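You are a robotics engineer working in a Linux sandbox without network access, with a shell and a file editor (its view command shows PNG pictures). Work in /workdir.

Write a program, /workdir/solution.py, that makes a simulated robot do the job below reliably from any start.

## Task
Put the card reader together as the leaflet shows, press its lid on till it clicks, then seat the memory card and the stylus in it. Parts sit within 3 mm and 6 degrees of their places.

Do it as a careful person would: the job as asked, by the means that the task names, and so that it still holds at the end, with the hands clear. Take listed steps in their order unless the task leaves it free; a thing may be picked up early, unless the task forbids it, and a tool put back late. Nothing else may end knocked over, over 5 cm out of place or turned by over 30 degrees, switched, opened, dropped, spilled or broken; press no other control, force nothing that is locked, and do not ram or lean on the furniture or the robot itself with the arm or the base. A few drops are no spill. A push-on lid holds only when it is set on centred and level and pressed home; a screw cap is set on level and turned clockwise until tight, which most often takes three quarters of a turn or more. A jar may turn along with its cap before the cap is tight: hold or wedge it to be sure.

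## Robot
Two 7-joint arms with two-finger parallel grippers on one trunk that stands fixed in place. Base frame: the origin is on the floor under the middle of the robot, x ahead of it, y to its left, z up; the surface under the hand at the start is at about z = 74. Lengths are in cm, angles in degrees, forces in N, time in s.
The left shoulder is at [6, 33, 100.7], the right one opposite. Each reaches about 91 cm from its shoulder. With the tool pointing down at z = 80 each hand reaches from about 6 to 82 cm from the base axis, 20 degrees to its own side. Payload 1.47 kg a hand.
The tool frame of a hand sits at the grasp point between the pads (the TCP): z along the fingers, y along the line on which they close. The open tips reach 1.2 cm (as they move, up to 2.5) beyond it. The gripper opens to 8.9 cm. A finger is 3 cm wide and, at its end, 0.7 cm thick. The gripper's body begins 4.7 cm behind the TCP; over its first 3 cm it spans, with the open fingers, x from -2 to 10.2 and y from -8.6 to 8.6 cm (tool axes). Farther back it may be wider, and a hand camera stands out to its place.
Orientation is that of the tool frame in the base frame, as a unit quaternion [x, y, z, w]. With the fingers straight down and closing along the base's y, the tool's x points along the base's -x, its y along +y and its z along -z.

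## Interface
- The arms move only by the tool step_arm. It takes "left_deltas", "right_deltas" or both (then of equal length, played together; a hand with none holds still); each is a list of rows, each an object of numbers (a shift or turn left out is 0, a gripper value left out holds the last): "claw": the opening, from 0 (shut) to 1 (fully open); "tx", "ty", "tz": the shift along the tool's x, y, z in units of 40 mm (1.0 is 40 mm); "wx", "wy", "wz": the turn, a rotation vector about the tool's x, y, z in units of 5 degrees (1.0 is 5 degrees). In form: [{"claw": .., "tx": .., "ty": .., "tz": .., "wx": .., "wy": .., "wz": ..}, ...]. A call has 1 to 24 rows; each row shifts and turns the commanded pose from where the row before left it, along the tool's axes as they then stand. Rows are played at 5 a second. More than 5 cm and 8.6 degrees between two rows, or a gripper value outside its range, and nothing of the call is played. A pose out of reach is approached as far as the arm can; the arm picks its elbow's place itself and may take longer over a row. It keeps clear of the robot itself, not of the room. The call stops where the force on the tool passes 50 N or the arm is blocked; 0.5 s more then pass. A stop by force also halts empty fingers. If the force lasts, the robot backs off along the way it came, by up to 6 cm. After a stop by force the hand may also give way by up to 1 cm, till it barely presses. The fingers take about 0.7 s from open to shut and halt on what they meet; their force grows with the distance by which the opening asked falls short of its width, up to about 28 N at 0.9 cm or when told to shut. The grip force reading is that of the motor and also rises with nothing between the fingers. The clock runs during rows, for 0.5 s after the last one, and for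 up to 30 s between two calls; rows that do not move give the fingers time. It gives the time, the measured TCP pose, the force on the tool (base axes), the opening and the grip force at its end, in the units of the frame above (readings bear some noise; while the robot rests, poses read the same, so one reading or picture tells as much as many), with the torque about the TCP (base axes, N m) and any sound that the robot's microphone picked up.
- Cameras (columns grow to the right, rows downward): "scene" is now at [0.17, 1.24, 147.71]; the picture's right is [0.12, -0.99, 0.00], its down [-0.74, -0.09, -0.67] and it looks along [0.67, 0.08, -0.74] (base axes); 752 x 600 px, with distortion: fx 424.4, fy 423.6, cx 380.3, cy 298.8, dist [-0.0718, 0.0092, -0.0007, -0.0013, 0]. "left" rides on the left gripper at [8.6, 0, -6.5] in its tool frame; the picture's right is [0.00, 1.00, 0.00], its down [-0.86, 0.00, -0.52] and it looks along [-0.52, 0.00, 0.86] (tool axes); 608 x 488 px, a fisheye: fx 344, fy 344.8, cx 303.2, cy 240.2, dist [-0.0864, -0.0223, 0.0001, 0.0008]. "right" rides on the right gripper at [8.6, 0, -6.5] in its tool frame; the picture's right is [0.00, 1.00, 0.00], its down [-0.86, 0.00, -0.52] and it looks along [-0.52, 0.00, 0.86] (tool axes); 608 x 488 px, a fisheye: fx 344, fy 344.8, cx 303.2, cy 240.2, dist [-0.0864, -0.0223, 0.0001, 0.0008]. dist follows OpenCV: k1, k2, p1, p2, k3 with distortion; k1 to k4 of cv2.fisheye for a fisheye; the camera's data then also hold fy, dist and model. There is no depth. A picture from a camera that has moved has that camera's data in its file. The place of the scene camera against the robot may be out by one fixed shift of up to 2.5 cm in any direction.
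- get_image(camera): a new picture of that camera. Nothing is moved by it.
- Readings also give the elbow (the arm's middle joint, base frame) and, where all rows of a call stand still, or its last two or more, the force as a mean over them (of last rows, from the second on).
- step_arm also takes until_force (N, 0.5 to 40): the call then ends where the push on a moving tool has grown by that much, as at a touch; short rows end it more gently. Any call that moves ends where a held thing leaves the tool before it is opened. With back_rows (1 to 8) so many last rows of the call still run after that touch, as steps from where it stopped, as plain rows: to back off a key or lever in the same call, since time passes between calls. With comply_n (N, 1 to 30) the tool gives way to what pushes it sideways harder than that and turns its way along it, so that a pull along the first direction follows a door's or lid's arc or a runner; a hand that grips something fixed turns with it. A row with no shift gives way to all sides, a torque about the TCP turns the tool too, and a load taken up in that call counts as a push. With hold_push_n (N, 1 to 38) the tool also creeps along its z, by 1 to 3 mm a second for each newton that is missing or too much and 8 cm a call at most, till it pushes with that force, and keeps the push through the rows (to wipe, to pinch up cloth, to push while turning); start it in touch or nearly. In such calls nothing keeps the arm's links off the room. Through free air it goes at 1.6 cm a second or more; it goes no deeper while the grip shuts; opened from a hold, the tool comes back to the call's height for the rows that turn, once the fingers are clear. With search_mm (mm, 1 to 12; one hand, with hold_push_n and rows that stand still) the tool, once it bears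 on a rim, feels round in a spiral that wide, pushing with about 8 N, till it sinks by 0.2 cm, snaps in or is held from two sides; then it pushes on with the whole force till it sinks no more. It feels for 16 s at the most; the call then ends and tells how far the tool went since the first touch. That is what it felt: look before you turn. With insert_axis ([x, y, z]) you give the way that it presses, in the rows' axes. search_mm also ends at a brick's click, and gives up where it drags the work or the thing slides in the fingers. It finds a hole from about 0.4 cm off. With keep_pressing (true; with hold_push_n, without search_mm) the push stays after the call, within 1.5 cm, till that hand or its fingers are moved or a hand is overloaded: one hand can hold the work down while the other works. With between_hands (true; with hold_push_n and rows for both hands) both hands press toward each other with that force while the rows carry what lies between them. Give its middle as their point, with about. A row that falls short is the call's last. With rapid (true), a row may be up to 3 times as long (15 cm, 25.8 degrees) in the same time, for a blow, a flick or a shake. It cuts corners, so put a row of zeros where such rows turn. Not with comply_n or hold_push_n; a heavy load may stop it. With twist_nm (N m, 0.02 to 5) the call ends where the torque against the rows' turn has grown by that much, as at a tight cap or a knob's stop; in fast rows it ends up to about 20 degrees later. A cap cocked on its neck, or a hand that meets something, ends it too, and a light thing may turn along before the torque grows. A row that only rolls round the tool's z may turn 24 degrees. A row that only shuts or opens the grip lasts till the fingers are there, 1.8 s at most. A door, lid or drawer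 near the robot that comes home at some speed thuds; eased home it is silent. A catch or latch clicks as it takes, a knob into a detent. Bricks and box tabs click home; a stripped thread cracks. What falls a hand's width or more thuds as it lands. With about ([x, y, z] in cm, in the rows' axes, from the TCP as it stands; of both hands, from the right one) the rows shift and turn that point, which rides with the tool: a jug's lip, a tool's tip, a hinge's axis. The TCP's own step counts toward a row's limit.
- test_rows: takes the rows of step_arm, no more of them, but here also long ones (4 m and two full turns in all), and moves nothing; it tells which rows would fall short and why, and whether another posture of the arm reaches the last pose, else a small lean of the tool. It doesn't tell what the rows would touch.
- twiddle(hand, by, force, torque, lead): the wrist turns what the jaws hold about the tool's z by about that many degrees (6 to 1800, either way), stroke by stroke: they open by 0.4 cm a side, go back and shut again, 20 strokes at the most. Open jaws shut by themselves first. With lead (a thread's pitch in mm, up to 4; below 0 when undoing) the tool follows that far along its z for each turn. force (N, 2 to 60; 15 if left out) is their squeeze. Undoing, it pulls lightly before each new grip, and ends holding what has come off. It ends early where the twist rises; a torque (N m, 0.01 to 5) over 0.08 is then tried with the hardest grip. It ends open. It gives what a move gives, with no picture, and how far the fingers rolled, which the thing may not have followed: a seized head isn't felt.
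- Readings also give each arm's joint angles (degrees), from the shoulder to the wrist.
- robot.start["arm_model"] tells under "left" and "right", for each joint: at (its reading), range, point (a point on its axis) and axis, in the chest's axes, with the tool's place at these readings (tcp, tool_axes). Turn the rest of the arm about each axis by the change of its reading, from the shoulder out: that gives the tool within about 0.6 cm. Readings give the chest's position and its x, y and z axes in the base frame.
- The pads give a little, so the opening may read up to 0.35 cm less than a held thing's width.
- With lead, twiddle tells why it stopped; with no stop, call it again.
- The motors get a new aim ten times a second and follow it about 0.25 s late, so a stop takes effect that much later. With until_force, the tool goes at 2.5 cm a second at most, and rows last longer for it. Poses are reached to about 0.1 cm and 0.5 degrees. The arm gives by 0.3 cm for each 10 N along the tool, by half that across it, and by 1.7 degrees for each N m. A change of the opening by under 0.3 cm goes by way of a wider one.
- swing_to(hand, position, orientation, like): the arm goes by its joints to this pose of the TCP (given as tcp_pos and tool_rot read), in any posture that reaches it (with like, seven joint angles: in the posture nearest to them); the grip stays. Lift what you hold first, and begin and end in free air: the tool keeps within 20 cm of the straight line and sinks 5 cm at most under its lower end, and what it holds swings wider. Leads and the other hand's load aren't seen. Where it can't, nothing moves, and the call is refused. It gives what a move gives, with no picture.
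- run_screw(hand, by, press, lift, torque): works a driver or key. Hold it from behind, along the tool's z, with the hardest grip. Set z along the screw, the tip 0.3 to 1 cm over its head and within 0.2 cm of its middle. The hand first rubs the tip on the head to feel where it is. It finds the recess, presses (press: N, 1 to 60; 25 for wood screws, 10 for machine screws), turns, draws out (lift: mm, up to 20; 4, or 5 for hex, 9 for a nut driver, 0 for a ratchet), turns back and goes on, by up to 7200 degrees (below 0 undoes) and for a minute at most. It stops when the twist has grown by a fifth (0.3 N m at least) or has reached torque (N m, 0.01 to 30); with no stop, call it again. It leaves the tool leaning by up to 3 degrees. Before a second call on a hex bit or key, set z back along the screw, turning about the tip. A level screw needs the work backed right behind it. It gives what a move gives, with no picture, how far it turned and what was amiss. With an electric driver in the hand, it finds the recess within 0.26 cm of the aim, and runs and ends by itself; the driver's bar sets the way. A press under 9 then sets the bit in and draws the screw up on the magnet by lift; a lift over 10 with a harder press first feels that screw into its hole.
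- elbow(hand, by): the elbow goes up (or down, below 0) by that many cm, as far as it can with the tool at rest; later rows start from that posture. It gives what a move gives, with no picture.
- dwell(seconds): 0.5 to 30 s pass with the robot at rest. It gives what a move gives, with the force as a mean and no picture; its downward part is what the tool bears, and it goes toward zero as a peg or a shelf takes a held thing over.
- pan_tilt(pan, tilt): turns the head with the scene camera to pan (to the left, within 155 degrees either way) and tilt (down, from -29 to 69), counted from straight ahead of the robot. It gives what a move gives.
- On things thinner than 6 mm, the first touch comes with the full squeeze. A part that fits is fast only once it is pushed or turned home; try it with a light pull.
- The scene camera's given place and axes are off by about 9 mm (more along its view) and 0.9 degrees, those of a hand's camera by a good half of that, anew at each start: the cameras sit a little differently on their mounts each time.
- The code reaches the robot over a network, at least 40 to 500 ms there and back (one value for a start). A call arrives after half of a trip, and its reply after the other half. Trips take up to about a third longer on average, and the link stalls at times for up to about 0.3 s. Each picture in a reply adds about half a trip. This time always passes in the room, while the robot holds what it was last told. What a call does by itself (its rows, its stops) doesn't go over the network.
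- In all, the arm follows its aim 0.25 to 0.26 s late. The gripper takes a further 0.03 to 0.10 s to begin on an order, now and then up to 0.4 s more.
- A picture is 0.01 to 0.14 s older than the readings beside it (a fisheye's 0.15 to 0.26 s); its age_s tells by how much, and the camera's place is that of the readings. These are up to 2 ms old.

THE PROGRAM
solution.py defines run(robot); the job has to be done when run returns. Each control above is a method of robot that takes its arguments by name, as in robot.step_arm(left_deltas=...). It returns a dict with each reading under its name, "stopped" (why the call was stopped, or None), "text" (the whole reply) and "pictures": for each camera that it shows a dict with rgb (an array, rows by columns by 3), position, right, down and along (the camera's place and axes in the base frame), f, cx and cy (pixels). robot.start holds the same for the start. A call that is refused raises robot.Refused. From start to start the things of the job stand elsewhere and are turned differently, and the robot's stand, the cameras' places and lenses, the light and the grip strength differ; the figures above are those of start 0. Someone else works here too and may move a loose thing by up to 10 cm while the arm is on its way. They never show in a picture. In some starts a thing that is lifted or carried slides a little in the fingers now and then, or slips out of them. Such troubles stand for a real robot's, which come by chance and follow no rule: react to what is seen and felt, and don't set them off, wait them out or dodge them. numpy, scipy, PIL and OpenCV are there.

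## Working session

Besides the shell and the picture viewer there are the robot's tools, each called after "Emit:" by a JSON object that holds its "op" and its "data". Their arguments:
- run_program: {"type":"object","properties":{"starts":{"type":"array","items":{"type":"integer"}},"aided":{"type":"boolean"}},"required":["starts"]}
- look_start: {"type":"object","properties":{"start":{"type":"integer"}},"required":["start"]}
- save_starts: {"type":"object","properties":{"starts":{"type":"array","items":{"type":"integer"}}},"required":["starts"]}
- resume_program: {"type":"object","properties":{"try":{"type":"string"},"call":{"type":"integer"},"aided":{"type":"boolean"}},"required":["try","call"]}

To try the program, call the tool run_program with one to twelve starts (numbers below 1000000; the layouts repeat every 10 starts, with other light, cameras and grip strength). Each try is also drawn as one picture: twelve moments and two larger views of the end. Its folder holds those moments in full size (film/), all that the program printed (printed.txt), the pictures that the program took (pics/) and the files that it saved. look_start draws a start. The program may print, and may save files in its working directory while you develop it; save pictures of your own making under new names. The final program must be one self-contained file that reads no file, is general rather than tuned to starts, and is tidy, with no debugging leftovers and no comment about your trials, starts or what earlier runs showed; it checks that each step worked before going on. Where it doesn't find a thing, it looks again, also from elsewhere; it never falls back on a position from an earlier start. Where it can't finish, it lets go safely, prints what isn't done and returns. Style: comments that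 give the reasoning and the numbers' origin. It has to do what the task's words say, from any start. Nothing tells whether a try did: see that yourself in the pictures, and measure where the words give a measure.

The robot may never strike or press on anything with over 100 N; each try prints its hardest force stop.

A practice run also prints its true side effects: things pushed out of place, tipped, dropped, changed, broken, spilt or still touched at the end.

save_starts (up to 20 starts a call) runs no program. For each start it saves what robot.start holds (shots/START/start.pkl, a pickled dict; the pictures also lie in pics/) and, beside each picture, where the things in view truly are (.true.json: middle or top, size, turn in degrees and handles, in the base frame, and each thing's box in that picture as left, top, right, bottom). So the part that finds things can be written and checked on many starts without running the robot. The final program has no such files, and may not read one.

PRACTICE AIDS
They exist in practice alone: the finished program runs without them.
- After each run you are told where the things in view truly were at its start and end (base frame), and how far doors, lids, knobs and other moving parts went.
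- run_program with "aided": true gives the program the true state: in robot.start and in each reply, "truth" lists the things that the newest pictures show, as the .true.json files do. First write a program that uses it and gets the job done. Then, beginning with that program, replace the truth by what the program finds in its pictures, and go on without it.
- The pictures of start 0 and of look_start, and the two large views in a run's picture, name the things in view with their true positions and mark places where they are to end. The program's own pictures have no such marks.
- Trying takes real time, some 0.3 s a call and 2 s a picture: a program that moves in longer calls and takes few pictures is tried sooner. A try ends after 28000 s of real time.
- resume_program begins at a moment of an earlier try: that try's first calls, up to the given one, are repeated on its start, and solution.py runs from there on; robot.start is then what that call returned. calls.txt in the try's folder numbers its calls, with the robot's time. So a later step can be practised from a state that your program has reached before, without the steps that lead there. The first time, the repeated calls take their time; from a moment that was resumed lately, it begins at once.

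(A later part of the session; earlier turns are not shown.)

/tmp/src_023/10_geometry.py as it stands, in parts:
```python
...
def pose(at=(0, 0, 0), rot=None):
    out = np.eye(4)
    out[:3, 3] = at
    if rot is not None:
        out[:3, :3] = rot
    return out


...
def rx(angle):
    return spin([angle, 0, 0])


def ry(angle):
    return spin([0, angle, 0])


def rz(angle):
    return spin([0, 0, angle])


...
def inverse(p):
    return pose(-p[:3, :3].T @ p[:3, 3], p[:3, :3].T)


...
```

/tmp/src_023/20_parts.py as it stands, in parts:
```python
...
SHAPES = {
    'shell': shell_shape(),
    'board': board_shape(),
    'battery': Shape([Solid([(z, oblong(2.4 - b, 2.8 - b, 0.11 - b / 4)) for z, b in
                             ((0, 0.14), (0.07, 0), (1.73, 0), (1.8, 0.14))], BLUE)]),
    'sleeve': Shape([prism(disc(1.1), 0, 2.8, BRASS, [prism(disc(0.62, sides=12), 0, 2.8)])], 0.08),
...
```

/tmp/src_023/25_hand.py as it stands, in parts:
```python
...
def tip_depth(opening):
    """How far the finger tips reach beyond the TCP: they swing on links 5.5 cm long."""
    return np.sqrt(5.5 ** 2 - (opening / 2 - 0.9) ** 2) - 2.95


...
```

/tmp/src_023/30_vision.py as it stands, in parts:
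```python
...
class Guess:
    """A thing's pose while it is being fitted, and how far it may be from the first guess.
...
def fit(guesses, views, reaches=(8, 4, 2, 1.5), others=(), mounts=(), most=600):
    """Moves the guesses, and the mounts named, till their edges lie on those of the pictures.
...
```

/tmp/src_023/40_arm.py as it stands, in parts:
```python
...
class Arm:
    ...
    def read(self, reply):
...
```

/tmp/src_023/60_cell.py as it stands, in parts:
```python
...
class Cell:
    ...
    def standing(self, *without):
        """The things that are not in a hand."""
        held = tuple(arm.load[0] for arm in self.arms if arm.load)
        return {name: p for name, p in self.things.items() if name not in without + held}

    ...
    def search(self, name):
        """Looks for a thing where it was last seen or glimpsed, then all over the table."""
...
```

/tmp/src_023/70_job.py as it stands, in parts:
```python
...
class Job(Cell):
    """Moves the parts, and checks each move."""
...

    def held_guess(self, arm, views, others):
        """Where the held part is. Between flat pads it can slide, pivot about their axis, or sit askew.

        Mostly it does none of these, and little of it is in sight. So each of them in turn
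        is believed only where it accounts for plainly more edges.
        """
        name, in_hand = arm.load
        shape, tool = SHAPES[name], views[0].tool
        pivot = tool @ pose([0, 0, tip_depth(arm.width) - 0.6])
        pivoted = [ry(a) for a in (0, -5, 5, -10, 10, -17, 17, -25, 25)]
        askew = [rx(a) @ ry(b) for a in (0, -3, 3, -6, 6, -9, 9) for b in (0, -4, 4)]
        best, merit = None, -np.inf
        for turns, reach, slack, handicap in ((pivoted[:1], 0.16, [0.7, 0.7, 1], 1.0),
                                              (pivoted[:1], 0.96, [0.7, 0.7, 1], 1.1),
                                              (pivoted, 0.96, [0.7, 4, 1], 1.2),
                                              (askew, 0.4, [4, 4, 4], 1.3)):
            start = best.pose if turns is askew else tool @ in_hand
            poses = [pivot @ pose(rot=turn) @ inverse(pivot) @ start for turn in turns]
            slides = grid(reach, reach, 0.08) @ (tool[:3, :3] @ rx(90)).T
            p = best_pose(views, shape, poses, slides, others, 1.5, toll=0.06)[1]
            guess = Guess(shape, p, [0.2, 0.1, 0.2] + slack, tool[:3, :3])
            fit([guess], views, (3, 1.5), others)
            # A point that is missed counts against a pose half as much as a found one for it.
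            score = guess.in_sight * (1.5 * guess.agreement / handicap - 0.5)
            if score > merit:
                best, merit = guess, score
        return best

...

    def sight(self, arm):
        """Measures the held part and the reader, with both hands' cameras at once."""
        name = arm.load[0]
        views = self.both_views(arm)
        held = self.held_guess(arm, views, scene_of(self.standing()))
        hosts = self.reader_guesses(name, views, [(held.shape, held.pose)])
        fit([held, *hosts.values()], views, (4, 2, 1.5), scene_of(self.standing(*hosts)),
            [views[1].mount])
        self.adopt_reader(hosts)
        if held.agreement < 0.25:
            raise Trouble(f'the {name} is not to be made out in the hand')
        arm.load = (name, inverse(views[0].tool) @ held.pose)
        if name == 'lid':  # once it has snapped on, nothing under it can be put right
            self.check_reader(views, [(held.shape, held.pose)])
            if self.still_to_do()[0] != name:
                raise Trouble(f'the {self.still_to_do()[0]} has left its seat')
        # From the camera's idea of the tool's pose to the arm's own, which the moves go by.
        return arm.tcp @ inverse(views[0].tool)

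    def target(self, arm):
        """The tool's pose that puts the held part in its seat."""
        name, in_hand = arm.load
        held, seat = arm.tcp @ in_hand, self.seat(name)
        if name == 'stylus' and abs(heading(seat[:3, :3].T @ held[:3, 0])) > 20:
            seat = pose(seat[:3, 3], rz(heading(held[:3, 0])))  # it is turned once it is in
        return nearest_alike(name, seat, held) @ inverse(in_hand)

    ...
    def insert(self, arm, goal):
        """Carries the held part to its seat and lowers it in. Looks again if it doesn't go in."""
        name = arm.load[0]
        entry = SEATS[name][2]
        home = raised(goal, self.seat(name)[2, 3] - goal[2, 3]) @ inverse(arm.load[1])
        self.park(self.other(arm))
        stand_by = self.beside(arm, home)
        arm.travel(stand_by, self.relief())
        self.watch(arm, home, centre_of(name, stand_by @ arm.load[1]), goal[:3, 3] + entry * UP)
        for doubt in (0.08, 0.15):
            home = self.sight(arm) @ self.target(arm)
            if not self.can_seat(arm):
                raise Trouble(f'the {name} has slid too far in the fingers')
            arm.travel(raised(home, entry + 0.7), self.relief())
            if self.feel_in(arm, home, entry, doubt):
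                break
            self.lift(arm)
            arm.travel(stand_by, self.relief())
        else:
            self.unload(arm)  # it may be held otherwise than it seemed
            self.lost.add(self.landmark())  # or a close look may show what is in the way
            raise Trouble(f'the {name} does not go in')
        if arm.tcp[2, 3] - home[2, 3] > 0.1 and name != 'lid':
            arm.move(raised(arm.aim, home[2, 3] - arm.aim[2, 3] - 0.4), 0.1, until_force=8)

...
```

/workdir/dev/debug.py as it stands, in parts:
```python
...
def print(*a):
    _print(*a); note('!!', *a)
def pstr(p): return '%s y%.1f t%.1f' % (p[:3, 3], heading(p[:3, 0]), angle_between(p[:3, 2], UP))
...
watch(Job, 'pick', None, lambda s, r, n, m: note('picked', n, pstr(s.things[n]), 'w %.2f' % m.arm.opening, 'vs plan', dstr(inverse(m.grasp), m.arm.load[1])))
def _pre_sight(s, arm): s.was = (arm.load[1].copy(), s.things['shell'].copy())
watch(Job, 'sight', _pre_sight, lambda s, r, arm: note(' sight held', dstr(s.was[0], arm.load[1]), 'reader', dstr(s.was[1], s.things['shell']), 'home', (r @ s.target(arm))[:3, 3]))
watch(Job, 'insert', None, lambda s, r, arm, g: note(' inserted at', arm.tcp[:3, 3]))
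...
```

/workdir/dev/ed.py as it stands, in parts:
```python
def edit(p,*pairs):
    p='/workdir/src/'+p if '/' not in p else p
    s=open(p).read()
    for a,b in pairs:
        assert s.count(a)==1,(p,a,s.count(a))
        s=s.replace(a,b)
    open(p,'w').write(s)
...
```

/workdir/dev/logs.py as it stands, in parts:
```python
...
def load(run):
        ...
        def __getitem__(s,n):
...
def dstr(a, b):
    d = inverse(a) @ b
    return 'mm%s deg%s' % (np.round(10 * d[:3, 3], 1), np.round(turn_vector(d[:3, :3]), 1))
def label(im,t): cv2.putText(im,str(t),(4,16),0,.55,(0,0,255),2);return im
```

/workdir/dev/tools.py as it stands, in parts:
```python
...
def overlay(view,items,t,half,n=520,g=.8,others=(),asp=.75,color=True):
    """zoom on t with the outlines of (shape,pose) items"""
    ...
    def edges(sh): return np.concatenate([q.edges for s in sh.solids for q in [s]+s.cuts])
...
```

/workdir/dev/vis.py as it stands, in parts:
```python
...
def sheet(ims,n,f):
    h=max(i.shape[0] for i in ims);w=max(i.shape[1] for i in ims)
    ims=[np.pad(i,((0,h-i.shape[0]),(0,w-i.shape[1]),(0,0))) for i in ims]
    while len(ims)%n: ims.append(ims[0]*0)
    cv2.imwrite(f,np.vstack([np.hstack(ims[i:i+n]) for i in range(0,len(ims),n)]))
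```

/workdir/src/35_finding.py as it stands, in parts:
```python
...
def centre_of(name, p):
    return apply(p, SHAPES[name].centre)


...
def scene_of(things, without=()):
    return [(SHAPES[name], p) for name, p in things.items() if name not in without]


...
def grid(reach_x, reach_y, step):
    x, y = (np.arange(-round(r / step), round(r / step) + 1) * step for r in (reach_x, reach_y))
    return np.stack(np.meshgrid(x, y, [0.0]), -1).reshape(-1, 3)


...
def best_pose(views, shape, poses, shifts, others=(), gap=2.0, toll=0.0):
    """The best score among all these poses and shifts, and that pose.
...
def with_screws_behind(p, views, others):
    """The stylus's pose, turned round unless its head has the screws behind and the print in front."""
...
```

View /tmp/a.png

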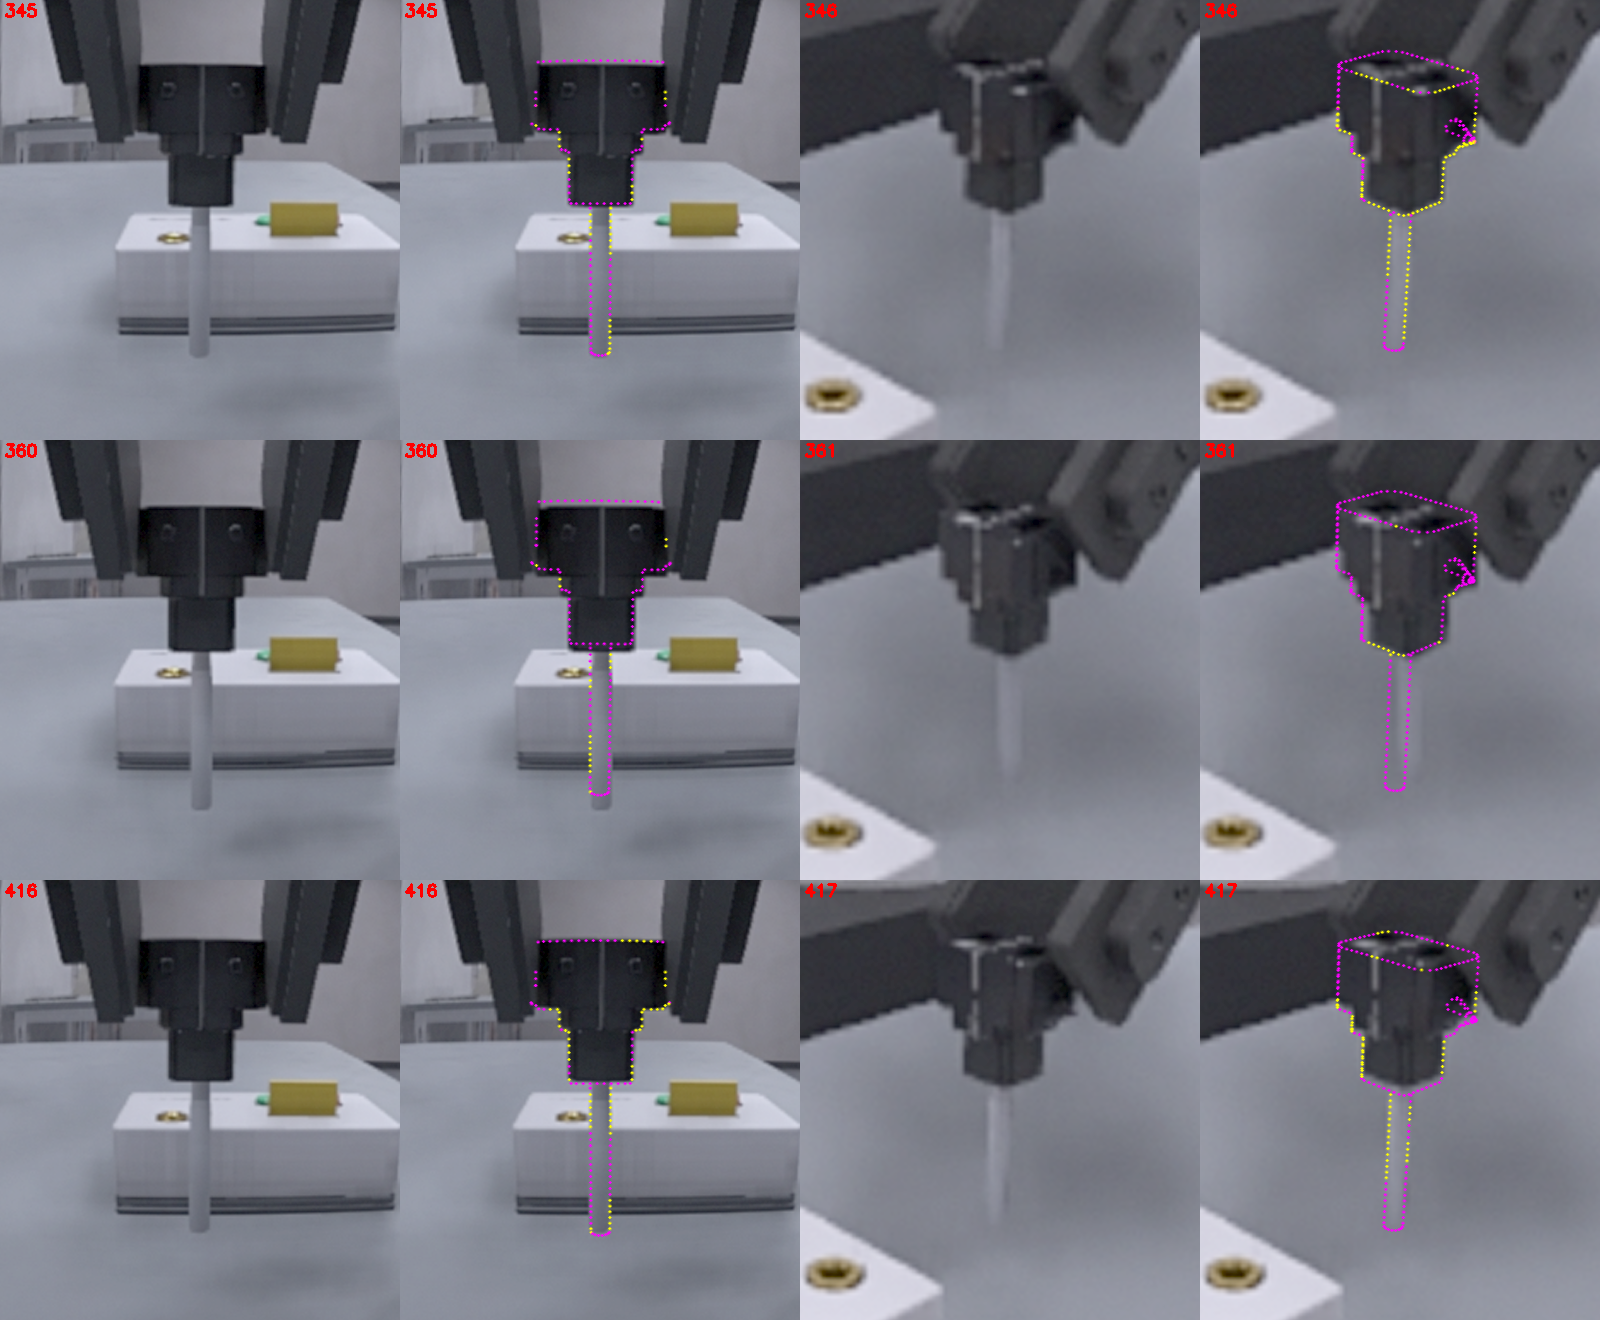

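```bash
cd /workdir && cat dev/t47.py; cat > dev/t56.py <<'EOF'
import glob,re,collections,numpy as np
R=collections.defaultdict(list)
for d in sorted(glob.glob('/workdir/runs/02[013]_*')+glob.glob('/workdir/runs/01[5-9]_*')):
    cur=None
    try: L=open(d+'/notes.txt').read().split('\n')
    except OSError: continue
    for l in L:
        m=re.search(r'fit sight (\w+)',l)
        if m: cur=m[1]
        m=re.search(r'sight held.*home \[(.*)\]',l)
        if m: hz=float(m[1].split()[2]);seq=[];R[cur].append((d[-3:],seq))
        m=re.search(r"stop \{'until_force': 3.0\} \[(.*?)\]",l)
        if m and cur and 'touch' in l: seq.append(round(float(m[1].split()[2])-hz,2))
        if 'inserted at' in l or 'unload' in l or '!!' in l: cur=None
for n in R:
    a=np.array([x for _,s in R[n] for x in s]);h,e=np.histogram(a,np.arange(-.5,3.3,.1));print(n,' '.join('%.1f:%d'%(x,c) for x,c in zip(e,h) if c))
print([x for x in R['lid'] if len(x[1])>1]);print(sorted(s[-1] for _,s in R['lid'] if s))
EOF
python dev/t56.py
```

```text
from logs import *
from t8 import fake
import glob
for d in sorted(sum((glob.glob(f'/workdir/runs/{p}*') for p in sys.argv[1].split(',')),[])):
    run=d.split('/')[-1];V,C=load(run);keys=sorted(V)
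    for a,b in zip(keys,keys[1:]):
        if b==a+1 and V[a].load is not None:
            views=[V[a],V[b]];views[1].hand=views[1].hand+views[0].hand
            name=V[a].load[0]
            j=fake(V[a].things,V[a].seated);arm=j.arms[0];arm.load=V[a].load;arm.width=C[a-1][4].get(V[a].side+'_grip_width') or C[a-2][4].get(V[a].side+'_grip_width') 
            t0=time.time();g=j.held_guess(arm,views,scene_of(j.standing()))
            sl=np.degrees(1/np.sqrt(np.linalg.eigvalsh(g.certainty[3:,3:]))).round(1)
            t=V[b].truth.get(name,{})
            d=inverse(V[a].tool)@g.pose
            print(run,a,name,'agree %.2f'%g.agreement,'ASKEW' if sl.min()>3 else 'pivot' if sl.max()>3 else '',dstr(V[a].load[1],d),'tilt %.1f'%angle_between(g.pose[:3,2],UP),'true',t.get('tilt'),'%.0fs'%(time.time()-t0))
board -0.1:27 -0.0:10 0.1:1 0.5:3 0.6:4
battery -0.1:16 -0.0:23 0.3:2 0.4:1 0.5:1 0.6:1
sleeve -0.2:1 -0.1:9 -0.0:24 0.1:5 0.4:4 0.5:15 0.6:9 0.7:8
button -0.0:26 0.1:12 0.2:1 0.5:3 0.6:4
pipe -0.2:1 -0.1:30 -0.0:8 0.4:1 0.5:3
lid -0.0:10 0.1:29 0.3:2 0.4:9 0.5:6 0.6:9 0.8:7 0.9:1
card -0.1:1 -0.0:24 0.3:1 0.4:3 0.8:2 1.1:4 1.2:2 1.4:1 1.9:16 2.0:73 2.1:12
stylus -0.1:6 -0.0:27 0.1:1 2.7:13 2.8:25 2.9:7 3.0:5
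[('rt0', [0.61, 0.62, 0.63, 0.13]), ('rt5', [0.56, 0.13]), ('rt7', [0.53, 0.09]), ('t12', [0.6, 0.11]), ('t18', [0.64, 0.66, 0.18]), ('rt7', [0.45, 0.07]), ('t30', [0.57, 0.11]), ('t62', [0.57, 0.51, 0.13]), ('t66', [0.46, 0.58, 0.13]), ('102', [0.61, 0.18]), ('105', [0.66, 0.19]), ('106', [0.42, 0.86, 0.43, 0.86, 0.41, 0.87, 0.42, 0.9]), ('106', [0.49, 0.15]), ('107', [0.89, 0.4, 0.36, 0.82, 0.41, 0.87, 0.38, 0.85]), ('108', [0.64, 0.15])]
[0.02, 0.04, 0.05, 0.07, 0.07, 0.07, 0.08, 0.08, 0.09, 0.09, 0.1, 0.1, 0.1, 0.1, 0.11, 0.11, 0.11, 0.11, 0.11, 0.11, 0.11, 0.12, 0.12, 0.12, 0.12, 0.13, 0.13, 0.13, 0.13, 0.13, 0.13, 0.14, 0.14, 0.15, 0.15, 0.17, 0.18, 0.18, 0.19, 0.85, 0.9]
```

```bash
cd /workdir && cat > dev/t57.py <<'EOF'
from logs import *
V,C=load('023_start105');keys=sorted(V);print(keys[:22])
ims=[]
for k in keys:
    if 23<k<52:
        v=V[k];p=v.things['stylus'];oth=scene_of(v.things,['stylus'])
        g=Guess(SHAPES['stylus'],p,[.5,.5,.5,6,6,8]);fit([g],[v],(8,4,2,1.5),oth)
        print(k,pstr(p),'fit',pstr(g.pose),'%.2f'%g.agreement,'keeps',np.allclose(with_screws_behind(g.pose,[v],oth),g.pose))
        ims.append(label(overlay(v,[(SHAPES['stylus'],p)],centre_of('stylus',p),6,n=460,g=.6),k))
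sheet(ims,3,'/tmp/a.png')
EOF
OMP_NUM_THREADS=1 python dev/t57.py
```

```text
[7, 9, 11, 13, 16, 18, 20, 22, 25, 27, 29, 35, 37, 39, 46, 48, 50, 56, 61, 64, 66, 68]
25 [ 61.765 -21.351  74.739] yaw -34.11 tilt 72.72 fit [ 61.86  -21.461  74.871] yaw -33.95 tilt 79.17 0.53 keeps True
27 [ 61.765 -21.351  74.739] yaw -34.11 tilt 72.72 fit [ 61.661 -21.176  74.73 ] yaw -35.90 tilt 79.65 0.59 keeps True
29 [ 61.765 -21.351  74.739] yaw -34.11 tilt 72.72 fit [ 61.738 -21.339  74.85 ] yaw -35.72 tilt 79.37 0.56 keeps True
35 [ 61.908 -21.518  74.925] yaw -32.90 tilt 79.73 fit [ 61.807 -21.503  75.085] yaw -33.58 tilt 80.20 0.70 keeps True
37 [ 61.908 -21.518  74.925] yaw -32.90 tilt 79.73 fit [ 61.913 -21.451  74.823] yaw -32.94 tilt 79.66 0.63 keeps False
39 [ 61.908 -21.518  74.925] yaw -32.90 tilt 79.73 fit [ 61.979 -21.489  74.889] yaw -32.12 tilt 80.17 0.57 keeps True
46 [ 61.91  -21.499  74.892] yaw 147.13 tilt 79.61 fit [ 61.845 -21.424  74.879] yaw 146.09 tilt 78.74 0.69 keeps True
48 [ 61.91  -21.499  74.892] yaw 147.13 tilt 79.61 fit [ 61.865 -21.518  74.884] yaw 146.67 tilt 78.88 0.60 keeps True
50 [ 61.91  -21.499  74.892] yaw 147.13 tilt 79.61 fit [ 61.718 -21.442  74.816] yaw 145.67 tilt 78.57 0.65 keeps True
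```

View /tmp/a.png

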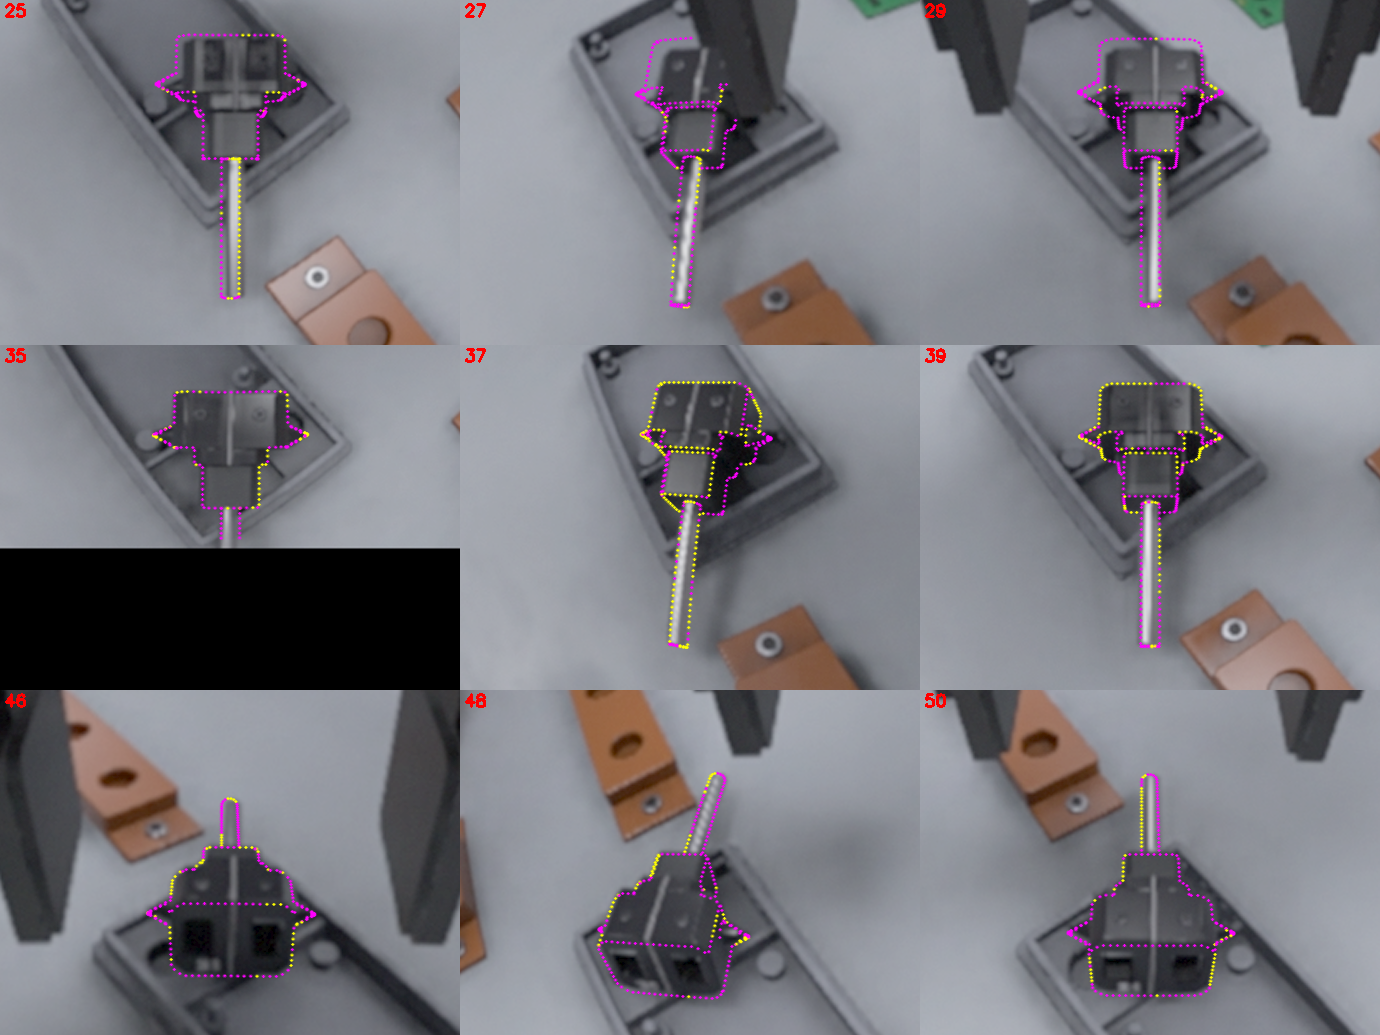

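```bash
cd /workdir && cat dev/t8.py | head -30; cat > dev/t58.py <<'EOF'
from logs import *
import glob
def hyps(name,in_hand,width,views,others):
    shape, tool = SHAPES[name], views[0].tool
    pivot = tool @ pose([0, 0, tip_depth(width) - 0.6])
    pivoted = [ry(a) for a in (0, -5, 5, -10, 10, -17, 17, -25, 25)]
    out=[]
    for turns, reach, slack in ((pivoted[:1], 0.16, [0.7, 0.7, 1]),(pivoted[:1], 0.96, [0.7, 0.7, 1]),(pivoted, 0.96, [0.7, 4, 1]),([ry(a) for a in (0,-2.5,2.5,-5,5,-7.5,7.5)],.4,[.7,4,1])):
        poses = [pivot @ pose(rot=turn) @ inverse(pivot) @ tool @ in_hand for turn in turns]
        slides = grid(reach, reach, 0.08) @ (tool[:3, :3] @ rx(90)).T
        p = best_pose(views, shape, poses, slides, others, 1.5, toll=0.06)[1]
        guess = Guess(shape, p, [0.2, 0.1, 0.2] + slack, tool[:3, :3])
        fit([guess], views, (3, 1.5), others)
        out.append('%.2f/%d %s'%(guess.agreement,guess.in_sight,dstr(in_hand,inverse(tool)@guess.pose).replace('  ',' ')))
    return out
for d in sorted(sum((glob.glob(f'/workdir/runs/{p}*') for p in sys.argv[1].split(',')),[])):
    run=d.split('/')[-1];V,C=load(run);keys=sorted(V)
    for a,b in zip(keys,keys[1:]):
        e=dict.__getitem__(V,a)
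        if b==a+1 and not isinstance(e,View) and e[3] is not None and e[3][0]=='stylus':
            views=[V[a],V[b]];views[1].hand=views[1].hand+views[0].hand
            w=C[a-1][4].get(V[a].side+'_grip_width') or C[a-2][4].get(V[a].side+'_grip_width')
            print(run[-3:],a,' | '.join(hyps('stylus',V[a].load[1],w,views,scene_of(V[a].things,['stylus']))))
EOF
OMP_NUM_THREADS=1 python dev/t58.py 023_start10
```

```text
from tools import *
class A:
    def __init__(s,side): s.side=side;s.sign=1 if side=='left' else -1;s.shoulder=np.array([6,33*s.sign,100.7]);s.load=None
def fake(things,seated=()):
    j=Job.__new__(Job);j.arms=[A('left'),A('right')];j.things=dict(things);j.lost=set();j.seated=list(seated);return j
def show(n,r): print('  ',n, None if r is None else (r.arm.side, 'w%.2f' % r.width, 'cost %.1f' % r.cost, 'final' * r.final, 'tilt %.0f->%.0f' % (angle_between((r.start@r.grasp)[:3, 2], -UP), angle_between((r.goal @ r.grasp)[:3, 2], -UP)), 'grasp',r.grasp[:3,3].round(2),'tool x,y at goal',(r.goal@r.grasp)[:2,0].round(1),(r.goal@r.grasp)[:2,1].round(1)))
if __name__=='__main__':
  for s in map(int,sys.argv[1].split(',')):
    j=fake(pickle.load(open(f'dev/things{s}.pkl','rb')));print('==',s)
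    for n in STEPS:
        for k in range(5):
            t0=time.time()
            d,near=(j.neighbours(n)+[(np.inf,None)])[0]
            m=None if n=='shell' and d<.1 else j.plan(n);w=n
            if m is None and d<6: w=near;m=j.plan(near,False)
            show(n+('' if w==n else ' aside '+w),m)
            if m is None: break
            j.things[w]=m.goal
            if w==n and m.final: break
        if n!='shell': j.things[n]=j.seat(n)
        j.seated.append(n)
100 262 0.58/330 mm[-0.4 0.5 -0.6] deg[0.1 0.1 0. ] | 0.58/330 mm[-0.4 0.5 -0.6] deg[0.1 0.1 0. ] | 0.57/330 mm[-0.4 0.7 -0.6] deg[0.3 0.2 0. ] | 0.57/330 mm[-0.4 0.7 -0.6] deg[0.3 0.2 0. ]
101 345 0.66/352 mm[ 0.2 0.5 -0.6] deg[-0.4 -0.4 -0.1] | 0.66/352 mm[ 0.2 0.5 -0.6] deg[-0.4 -0.4 -0.1] | 0.67/348 mm[ 0.2 0.1 -0.5] deg[-1.1 -0.4 -0.1] | 0.67/348 mm[ 0.2 0.1 -0.5] deg[-1.1 -0.4 -0.1]
101 360 0.57/351 mm[-0.3 2.6 -1.4] deg[ 0.3 -0. -0. ] | 0.56/351 mm[-0.3 2.7 -1.4] deg[ 0.4 -0. -0. ] | 0.66/353 mm[-0.4 5.5 -1.6] deg[ 3.6 0. -0. ] | 0.67/354 mm[-0.4 5.5 -1.6] deg[ 3.5 -0. -0. ]
101 416 0.61/348 mm[ 0.2 -0.2 0.5] deg[-0.5 -0.4 -0.2] | 0.61/348 mm[ 0.2 -0.2 0.5] deg[-0.5 -0.4 -0.2] | 0.66/346 mm[ 0.2 -0.7 0.6] deg[-1.4 -0.5 -0.2] | 0.66/346 mm[ 0.2 -0.7 0.6] deg[-1.4 -0.5 -0.2]
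102 343 0.52/357 mm[-0.1 0.4 0.1] deg[0.1 0.4 0.2] | 0.52/357 mm[-0.1 0.4 0.1] deg[0.1 0.4 0.2] | 0.54/361 mm[-0.1 1.8 -0.2] deg[1.7 0.3 0.2] | 0.54/361 mm[-0.1 1.8 -0.2] deg[1.7 0.3 0.2]
103 245 0.49/351 mm[-0.3 -0.3 -1.2] deg[-0.4 -0.3 0.2] | 0.49/351 mm[-0.3 -0.3 -1.2] deg[-0.4 -0.3 0.2] | 0.51/349 mm[ 0. -0.3 -1.3] deg[-0.4 -0.8 0.3] | 0.51/349 mm[ 0. -0.3 -1.3] deg[-0.4 -0.8 0.3]
104 326 0.67/353 mm[-0.1 0.1 -0.4] deg[-0.3 -0. -0.1] | 0.67/353 mm[-0.1 0.1 -0.4] deg[-0.3 -0. -0.1] | 0.69/351 mm[-0.1 -0.4 -0.4] deg[-0.9 -0.1 -0.1] | 0.69/351 mm[-0.1 -0.4 -0.4] deg[-0.9 -0.1 -0.1]
105 289 0.64/360 mm[ 0.6 -0.1 0.2] deg[-0.1 -0.6 -0.2] | 0.64/360 mm[ 0.6 -0.1 0.2] deg[-0.1 -0.6 -0.2] | 0.64/358 mm[ 0.6 -0.1 0.2] deg[-0.2 -0.6 -0.2] | 0.64/358 mm[ 0.6 -0.1 0.2] deg[-0.2 -0.6 -0.2]
106 293 0.70/356 mm[0.2 0.5 0.8] deg[ 0.2 -0.  0.1] | 0.70/356 mm[0.2 0.5 0.8] deg[ 0.2 -0.  0.1] | 0.72/358 mm[0.1 1.4 0.7] deg[1.3 0.1 0.1] | 0.72/358 mm[0.1 1.4 0.7] deg[1.3 0.1 0.1]
107 356 0.46/345 mm[ 0.2 -0.5 0.5] deg[ 0.1 0.2 -0.1] | 0.46/345 mm[ 0.2 -0.5 0.5] deg[ 0.1 0.2 -0.1] | 0.46/345 mm[ 0.2 -0.4 0.5] deg[ 0.3 0.2 -0.1] | 0.46/345 mm[ 0.2 -0.4 0.5] deg[ 0.3 0.2 -0.1]
108 318 0.70/388 mm[-0.4 0.5 0. ] deg[0.1 0.2 0.1] | 0.70/388 mm[-0.4 0.5 0. ] deg[0.1 0.2 0.1] | 0.70/388 mm[-0.4 0.5 0. ] deg[0.1 0.2 0.1] | 0.70/388 mm[-0.4 0.5 0. ] deg[0.1 0.2 0.1]
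109 269 0.63/349 mm[ 0.3 -0.1 -1.1] deg[-0.1 0.2 0. ] | 0.63/349 mm[ 0.3 -0.1 -1.1] deg[-0.1 0.2 0. ] | 0.64/349 mm[ 0.3 -0.2 -1.1] deg[-0.2 0.2 0. ] | 0.64/349 mm[ 0.3 -0.2 -1.1] deg[-0.2 0.2 0. ]
```

```bash
cd /workdir/dev && python - <<'EOF'
from ed import *
edit('70_job.py',
("    def held_guess(self, arm, views, others):","    def held_guess(self, arm, views, others, trust=1.0):"),
("        is believed only where it accounts for plainly more edges.\n","        is believed only where it accounts for more edges: the more trust in the grip, the more.\n"),
("guess.agreement / handicap - 0.5)","guess.agreement / handicap ** trust - 0.5)"),
("    def sight(self, arm):","    def sight(self, arm, trust):"),
("        held = self.held_guess(arm, views, scene_of(self.standing()))\n","        held = self.held_guess(arm, views, scene_of(self.standing()), trust)\n"),
("""        for doubt in (0.08, 0.15):
            home = self.sight(arm) @ self.target(arm)
""","""        for doubt, trust in ((0.08, 1.0), (0.15, 0.3)):  # after a miss, it has likely slid in the fingers
            home = self.sight(arm, trust) @ self.target(arm)
"""))
edit('/workdir/dev/debug.py',("def _pre_sight(s, arm):","def _pre_sight(s, arm, *a):"),("_pre_sight, lambda s, r, arm:","_pre_sight, lambda s, r, arm, *a:"))
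EOF
cd /workdir && cat > dev/wrong.py <<'EOF'

# ---- development only: misreads the marks until the part has been let go of at its seat once
FOOL = {'battery': True, 'card': True, 'stylus': True}
_rwr = right_way_round
def right_way_round(name, p, views, others):
    if not FOOL.get(name): return _rwr(name, p, views, others)
    half = pose(rot=rz(180))
    return _rwr(name, p @ half, views, others) @ half if name != 'card' else p
_finish = Job.finish
def _fin(s, name, arm):
    FOOL[name] = False
    return _finish(s, name, arm)
Job.finish = _fin
_survey = Job.survey
def _sv(s):
    _survey(s)
    s.things['card'] = s.things['card'] @ pose(rot=rz(180))
Job.survey = _sv
EOF
dev/build.sh dev/debug.py dev/wrong.py
```

```text
(no output)
```

Emit:
{"op": "run_program", "data": {"starts": [73,76,78,79], "aided": true}}

```text
start 73: the program ran to its end; ended at 1134 s after 488 calls; force stops 0; side effects: none; picture: runs/024_start73/film.png
truly, at the start (base frame, cm): reader shell middle [48.8, -14.1, 74.6], turned 12.0 degrees; circuit board middle [59.1, 26.1, 75.4], turned 32.0 degrees; battery pack middle [60.0, 14.1, 74.9], turned -91.0 degrees; brass sleeve middle [59.3, 18.9, 75.4], turned 140.0 degrees; red button middle [42.9, 5.6, 75.1], turned 164.0 degrees; light pipe middle [56.5, -1.5, 75.2], turned 48.0 degrees; memory card middle [67.0, 1.5, 76.0], turned -90.0 degrees; reader stylus tool middle [67.1, -5.4, 77.4], turned -13.0 degrees; reader lid middle [58.6, 6.5, 75.2], turned 174.0 degrees; leaflet middle [79.2, 18.9, 87.3], turned -89.0 degrees
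truly, at the end (base frame, cm): reader shell middle [45.0, -7.1, 74.6], turned 2.0 degrees; brass sleeve middle [47.9, -5.6, 75.7], turned -65.0 degrees; red button middle [42.3, -8.0, 76.4], turned -153.0 degrees; light pipe middle [44.4, -8.1, 76.1], turned 29.0 degrees; memory card middle [43.4, -6.0, 76.6], turned 2.0 degrees; reader stylus tool middle [47.9, -5.6, 77.7], turned 0.0 degrees; reader lid middle [45.0, -7.1, 75.8], turned 2.0 degrees
board: the fingers missed the board
card: the right arm did not arrive: stopped in row 1 (left hand): the held thing left the tool; the commanded pose is now the measured one
card: the left arm did not arrive: stopped in row 8 (left hand): the held thing left the tool; the commanded pose is now the measured one
card: the card does not go in
The card reader is put together.
calls 488 real 1196 cpu 264

start 76: the program ran to its end; ended at 1035 s after 437 calls; force stops 0; side effects: none; picture: runs/024_start76/film.png
truly, at the start (base frame, cm): reader shell middle [62.9, -3.3, 74.6], turned 49.0 degrees; circuit board middle [52.0, 18.8, 74.8], turned -179.0 degrees; battery pack middle [50.4, 10.8, 74.9], turned 57.0 degrees; brass sleeve middle [55.1, -24.6, 75.4], turned 76.0 degrees; red button middle [40.6, -25.0, 75.1], turned 152.0 degrees; light pipe middle [64.1, -15.5, 75.2], turned -133.0 degrees; memory card middle [67.0, -18.5, 76.0], turned -90.0 degrees; reader stylus tool middle [57.9, -17.4, 75.0], turned -81.0 degrees; reader lid middle [65.1, 31.4, 75.2], turned 161.0 degrees
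truly, at the end (base frame, cm): reader shell middle [46.5, -2.1, 74.6], turned 2.0 degrees; brass sleeve middle [49.3, -0.5, 75.7], turned 162.0 degrees; red button middle [43.8, -3.0, 76.4], turned 71.0 degrees; light pipe middle [45.9, -3.0, 76.1], turned 120.0 degrees; reader stylus tool middle [49.2, -0.6, 77.7], turned 3.0 degrees; reader lid middle [46.5, -2.1, 75.8], turned 2.0 degrees
shell: the shell lies differently from what was thought
shell: the right arm did not arrive: stopped in row 22 (right hand): the held thing left the tool; the commanded pose is now the measured one
sleeve: the right arm did not arrive: stopped in row 14 (right hand): the held thing left the tool; the commanded pose is now the measured one
lid: the left arm did not arrive: stopped in row 14 (left hand): the held thing left the tool; the commanded pose is now the measured one
lid: the left arm did not arrive: stopped in row 11 (left hand): the held thing left the tool; the commanded pose is now the measured one
The card reader is put together.
calls 437 real 1059 cpu 225

start 78: the program ran to its end; ended at 1056 s after 401 calls; force stops 0; side effects: none; picture: runs/024_start78/film.png
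truly, at the start (base frame, cm): reader shell middle [49.7, -14.2, 74.6], turned -75.0 degrees; circuit board middle [63.6, 11.0, 74.8], turned -134.0 degrees; battery pack middle [74.7, 23.2, 74.9], turned 40.0 degrees; brass sleeve middle [64.3, 1.3, 75.4], turned -179.0 degrees; red button middle [57.7, 5.5, 75.1], turned 123.0 degrees; light pipe middle [73.8, -12.6, 74.5], turned -170.0 degrees; memory card middle [72.2, -8.5, 76.0], turned -90.0 degrees; reader stylus tool middle [66.9, -14.4, 75.0], turned -166.0 degrees; reader lid middle [50.9, 13.6, 75.2], turned 60.0 degrees
truly, at the end (base frame, cm): reader shell middle [44.7, -1.8, 74.6], turned 0.0 degrees; circuit board middle [43.3, -1.8, 75.5], turned 0.0 degrees; brass sleeve middle [47.6, -0.4, 75.7], turned 34.0 degrees; red button middle [42.0, -2.6, 76.4], turned 93.0 degrees; light pipe middle [44.1, -2.7, 76.1], turned -52.0 degrees; memory card middle [43.1, -0.6, 76.6], turned 0.0 degrees; reader stylus tool middle [47.5, -0.4, 77.7], turned 2.0 degrees; reader lid middle [44.7, -1.8, 75.8], turned 0.0 degrees
pipe: the fingers met something on their way to the pipe
The card reader is put together.
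calls 401 real 1254 cpu 400

start 79: the program ran to its end; ended at 1621 s after 631 calls; force stops 0; side effects: none; picture: runs/024_start79/film.png
truly, at the start (base frame, cm): reader shell middle [61.6, 1.5, 74.6], turned -84.0 degrees; circuit board middle [49.5, 5.6, 74.8], turned 16.0 degrees; battery pack middle [46.9, 22.1, 74.9], turned 150.0 degrees; brass sleeve middle [64.2, -13.4, 75.4], turned 127.0 degrees; red button middle [63.0, -19.9, 75.1], turned -43.0 degrees; light pipe middle [67.4, 4.2, 75.2], turned -33.0 degrees; memory card middle [67.0, -8.5, 76.0], turned -90.0 degrees; reader stylus tool middle [59.8, 2.3, 76.3], turned -130.0 degrees; reader lid middle [63.1, 13.3, 75.2], turned -14.0 degrees
truly, at the end (base frame, cm): reader shell middle [42.2, -8.7, 74.6], turned -1.0 degrees; brass sleeve middle [45.1, -7.2, 75.7], turned -113.0 degrees; red button middle [39.5, -9.4, 76.4], turned -133.0 degrees; light pipe middle [41.6, -9.6, 76.1], turned -160.0 degrees; memory card middle [40.6, -7.4, 76.6], turned -1.0 degrees; reader stylus tool middle [45.2, -7.2, 77.7], turned 0.0 degrees; reader lid middle [42.2, -8.7, 75.9], turned -1.0 degrees
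shell: the stylus lies differently from what was thought
shell: the left arm did not arrive: stopped in row 7 (left hand): the held thing left the tool; the commanded pose is now the measured one
shell: the fingers met something on their way to the shell
sleeve: the fingers met something on their way to the sleeve
pipe: the left arm did not arrive: stopped in row 12 (left hand): the held thing left the tool; the commanded pose is now the measured one
card: the right arm did not arrive: stopped in row 20 (right hand): the held thing left the tool; the commanded pose is now the measured one
card: the right arm did not arrive: stopped in row 24 (right hand): the held thing left the tool; the commanded pose is now the measured one
card: the fingers missed the card
stylus: the right arm did not arrive: stopped in row 1 (right hand): the held thing left the tool; the commanded pose is now the measured one
The card reader is put together.
calls 631 real 1475 cpu 319
```

```bash
cd /workdir; ls runs | tail -20; wc -l src/*.py; cat dev/check.py; cat dev/build.sh; cat dev/wrong.py
```

```text
021_start67
021_start68
021_start69
022_start0
023_start100
023_start101
023_start102
023_start103
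023_start104
023_start105
023_start106
023_start107
023_start108
023_start109
023_start113
023_start117
024_start73
024_start76
024_start78
024_start79
   202 src/10_geometry.py
   104 src/20_parts.py
    66 src/25_hand.py
   248 src/30_vision.py
   412 src/35_finding.py
   302 src/40_arm.py
   183 src/50_grasps.py
   206 src/60_cell.py
   591 src/70_job.py
  2314 total
"""check.py RUN start:x,y ...  -> /tmp/a.png: the open reader last seen before the lid went on, and the two last pictures"""
import sys,glob,json,os
sys.path.insert(0,'/workdir/dev')
from vis import *
def load(f):
    c=json.load(open(f[:-4]+'.json'));c={k:np.array(v) if isinstance(v,list) else v for k,v in c.items()}
    c['rgb']=cv2.imread(f)[...,::-1].copy();return c
ims=[]
for a in sys.argv[2:]:
    s,xy=a.split(':');t=np.r_[[float(x) for x in xy.split(',')],76.0]
    F=sorted(f for f in glob.glob(f'/workdir/runs/{sys.argv[1]}_start{s}/pics/*.png') if 'scene' not in f)
    num=[int(os.path.basename(f).split('_')[0]) for f in F]
    pairs=[(F[i],F[i+1]) for i in range(len(F)-1) if num[i+1]==num[i]+1 and ('left' in F[i])!=('left' in F[i+1])]
    def crop(f,half=6.2,dz=0):
        im=zoom(load(f),t+[0,0,dz],half,400,.8);cv2.putText(im,s+' '+os.path.basename(f)[:-4],(4,16),0,.5,(0,0,255),2);return im
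    def green(f):
        c=load(f);im=zoom(c,t,5,200)/np.median(c['rgb'][40:300,100:500],axis=(0,1))[::-1];h=cv2.cvtColor(im.astype(np.float32),cv2.COLOR_BGR2HSV);return ((h[...,0]>90)&(h[...,0]<150)&(h[...,1]>.15)&(h[...,2]<1)).mean()
    open_=[p for p in pairs if green(p[1])>.02]
    ims+=[crop(open_[-1][0]),crop(open_[-1][1]),crop(pairs[-1][0],dz=1.5,half=7.5),crop(pairs[-1][1],dz=1.5,half=7.5)]
sheet(ims,4,'/tmp/a.png')
#!/bin/bash
cd /workdir; cat src/*.py "$@" > solution.py; python -c "import solution" && rm -rf __pycache__

# ---- development only: misreads the marks until the part has been let go of at its seat once
FOOL = {'battery': True, 'card': True, 'stylus': True}
_rwr = right_way_round
def right_way_round(name, p, views, others):
    if not FOOL.get(name): return _rwr(name, p, views, others)
    half = pose(rot=rz(180))
    return _rwr(name, p @ half, views, others) @ half if name != 'card' else p
_finish = Job.finish
def _fin(s, name, arm):
    FOOL[name] = False
    return _finish(s, name, arm)
Job.finish = _fin
_survey = Job.survey
def _sv(s):
    _survey(s)
    s.things['card'] = s.things['card'] @ pose(rot=rz(180))
Job.survey = _sv
```

```bash
cd /workdir; for r in runs/024*; do echo "=== $r"; ls $r; cat $r/printed.txt | cut -c1-200 | tail -30; done
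```

```text
=== runs/024_start73
calls.txt
film
film.png
log.pkl
notes.txt
pics
printed.txt
solution.py
board: the fingers missed the board
card: the right arm did not arrive: stopped in row 1 (left hand): the held thing left the tool; the commanded pose is now the measured one
card: the left arm did not arrive: stopped in row 8 (left hand): the held thing left the tool; the commanded pose is now the measured one
card: the card does not go in
The card reader is put together.
calls 488 real 1196 cpu 264
=== runs/024_start76
calls.txt
film
film.png
log.pkl
notes.txt
pics
printed.txt
solution.py
shell: the shell lies differently from what was thought
shell: the right arm did not arrive: stopped in row 22 (right hand): the held thing left the tool; the commanded pose is now the measured one
sleeve: the right arm did not arrive: stopped in row 14 (right hand): the held thing left the tool; the commanded pose is now the measured one
lid: the left arm did not arrive: stopped in row 14 (left hand): the held thing left the tool; the commanded pose is now the measured one
lid: the left arm did not arrive: stopped in row 11 (left hand): the held thing left the tool; the commanded pose is now the measured one
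The card reader is put together.
calls 437 real 1059 cpu 225
=== runs/024_start78
calls.txt
film
film.png
log.pkl
notes.txt
pics
printed.txt
solution.py
pipe: the fingers met something on their way to the pipe
The card reader is put together.
calls 401 real 1254 cpu 400
=== runs/024_start79
calls.txt
film
film.png
log.pkl
notes.txt
pics
printed.txt
solution.py
shell: the stylus lies differently from what was thought
shell: the left arm did not arrive: stopped in row 7 (left hand): the held thing left the tool; the commanded pose is now the measured one
shell: the fingers met something on their way to the shell
sleeve: the fingers met something on their way to the sleeve
pipe: the left arm did not arrive: stopped in row 12 (left hand): the held thing left the tool; the commanded pose is now the measured one
card: the right arm did not arrive: stopped in row 20 (right hand): the held thing left the tool; the commanded pose is now the measured one
card: the right arm did not arrive: stopped in row 24 (right hand): the held thing left the tool; the commanded pose is now the measured one
card: the fingers missed the card
stylus: the right arm did not arrive: stopped in row 1 (right hand): the held thing left the tool; the commanded pose is now the measured one
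The card reader is put together.
calls 631 real 1475 cpu 319
```

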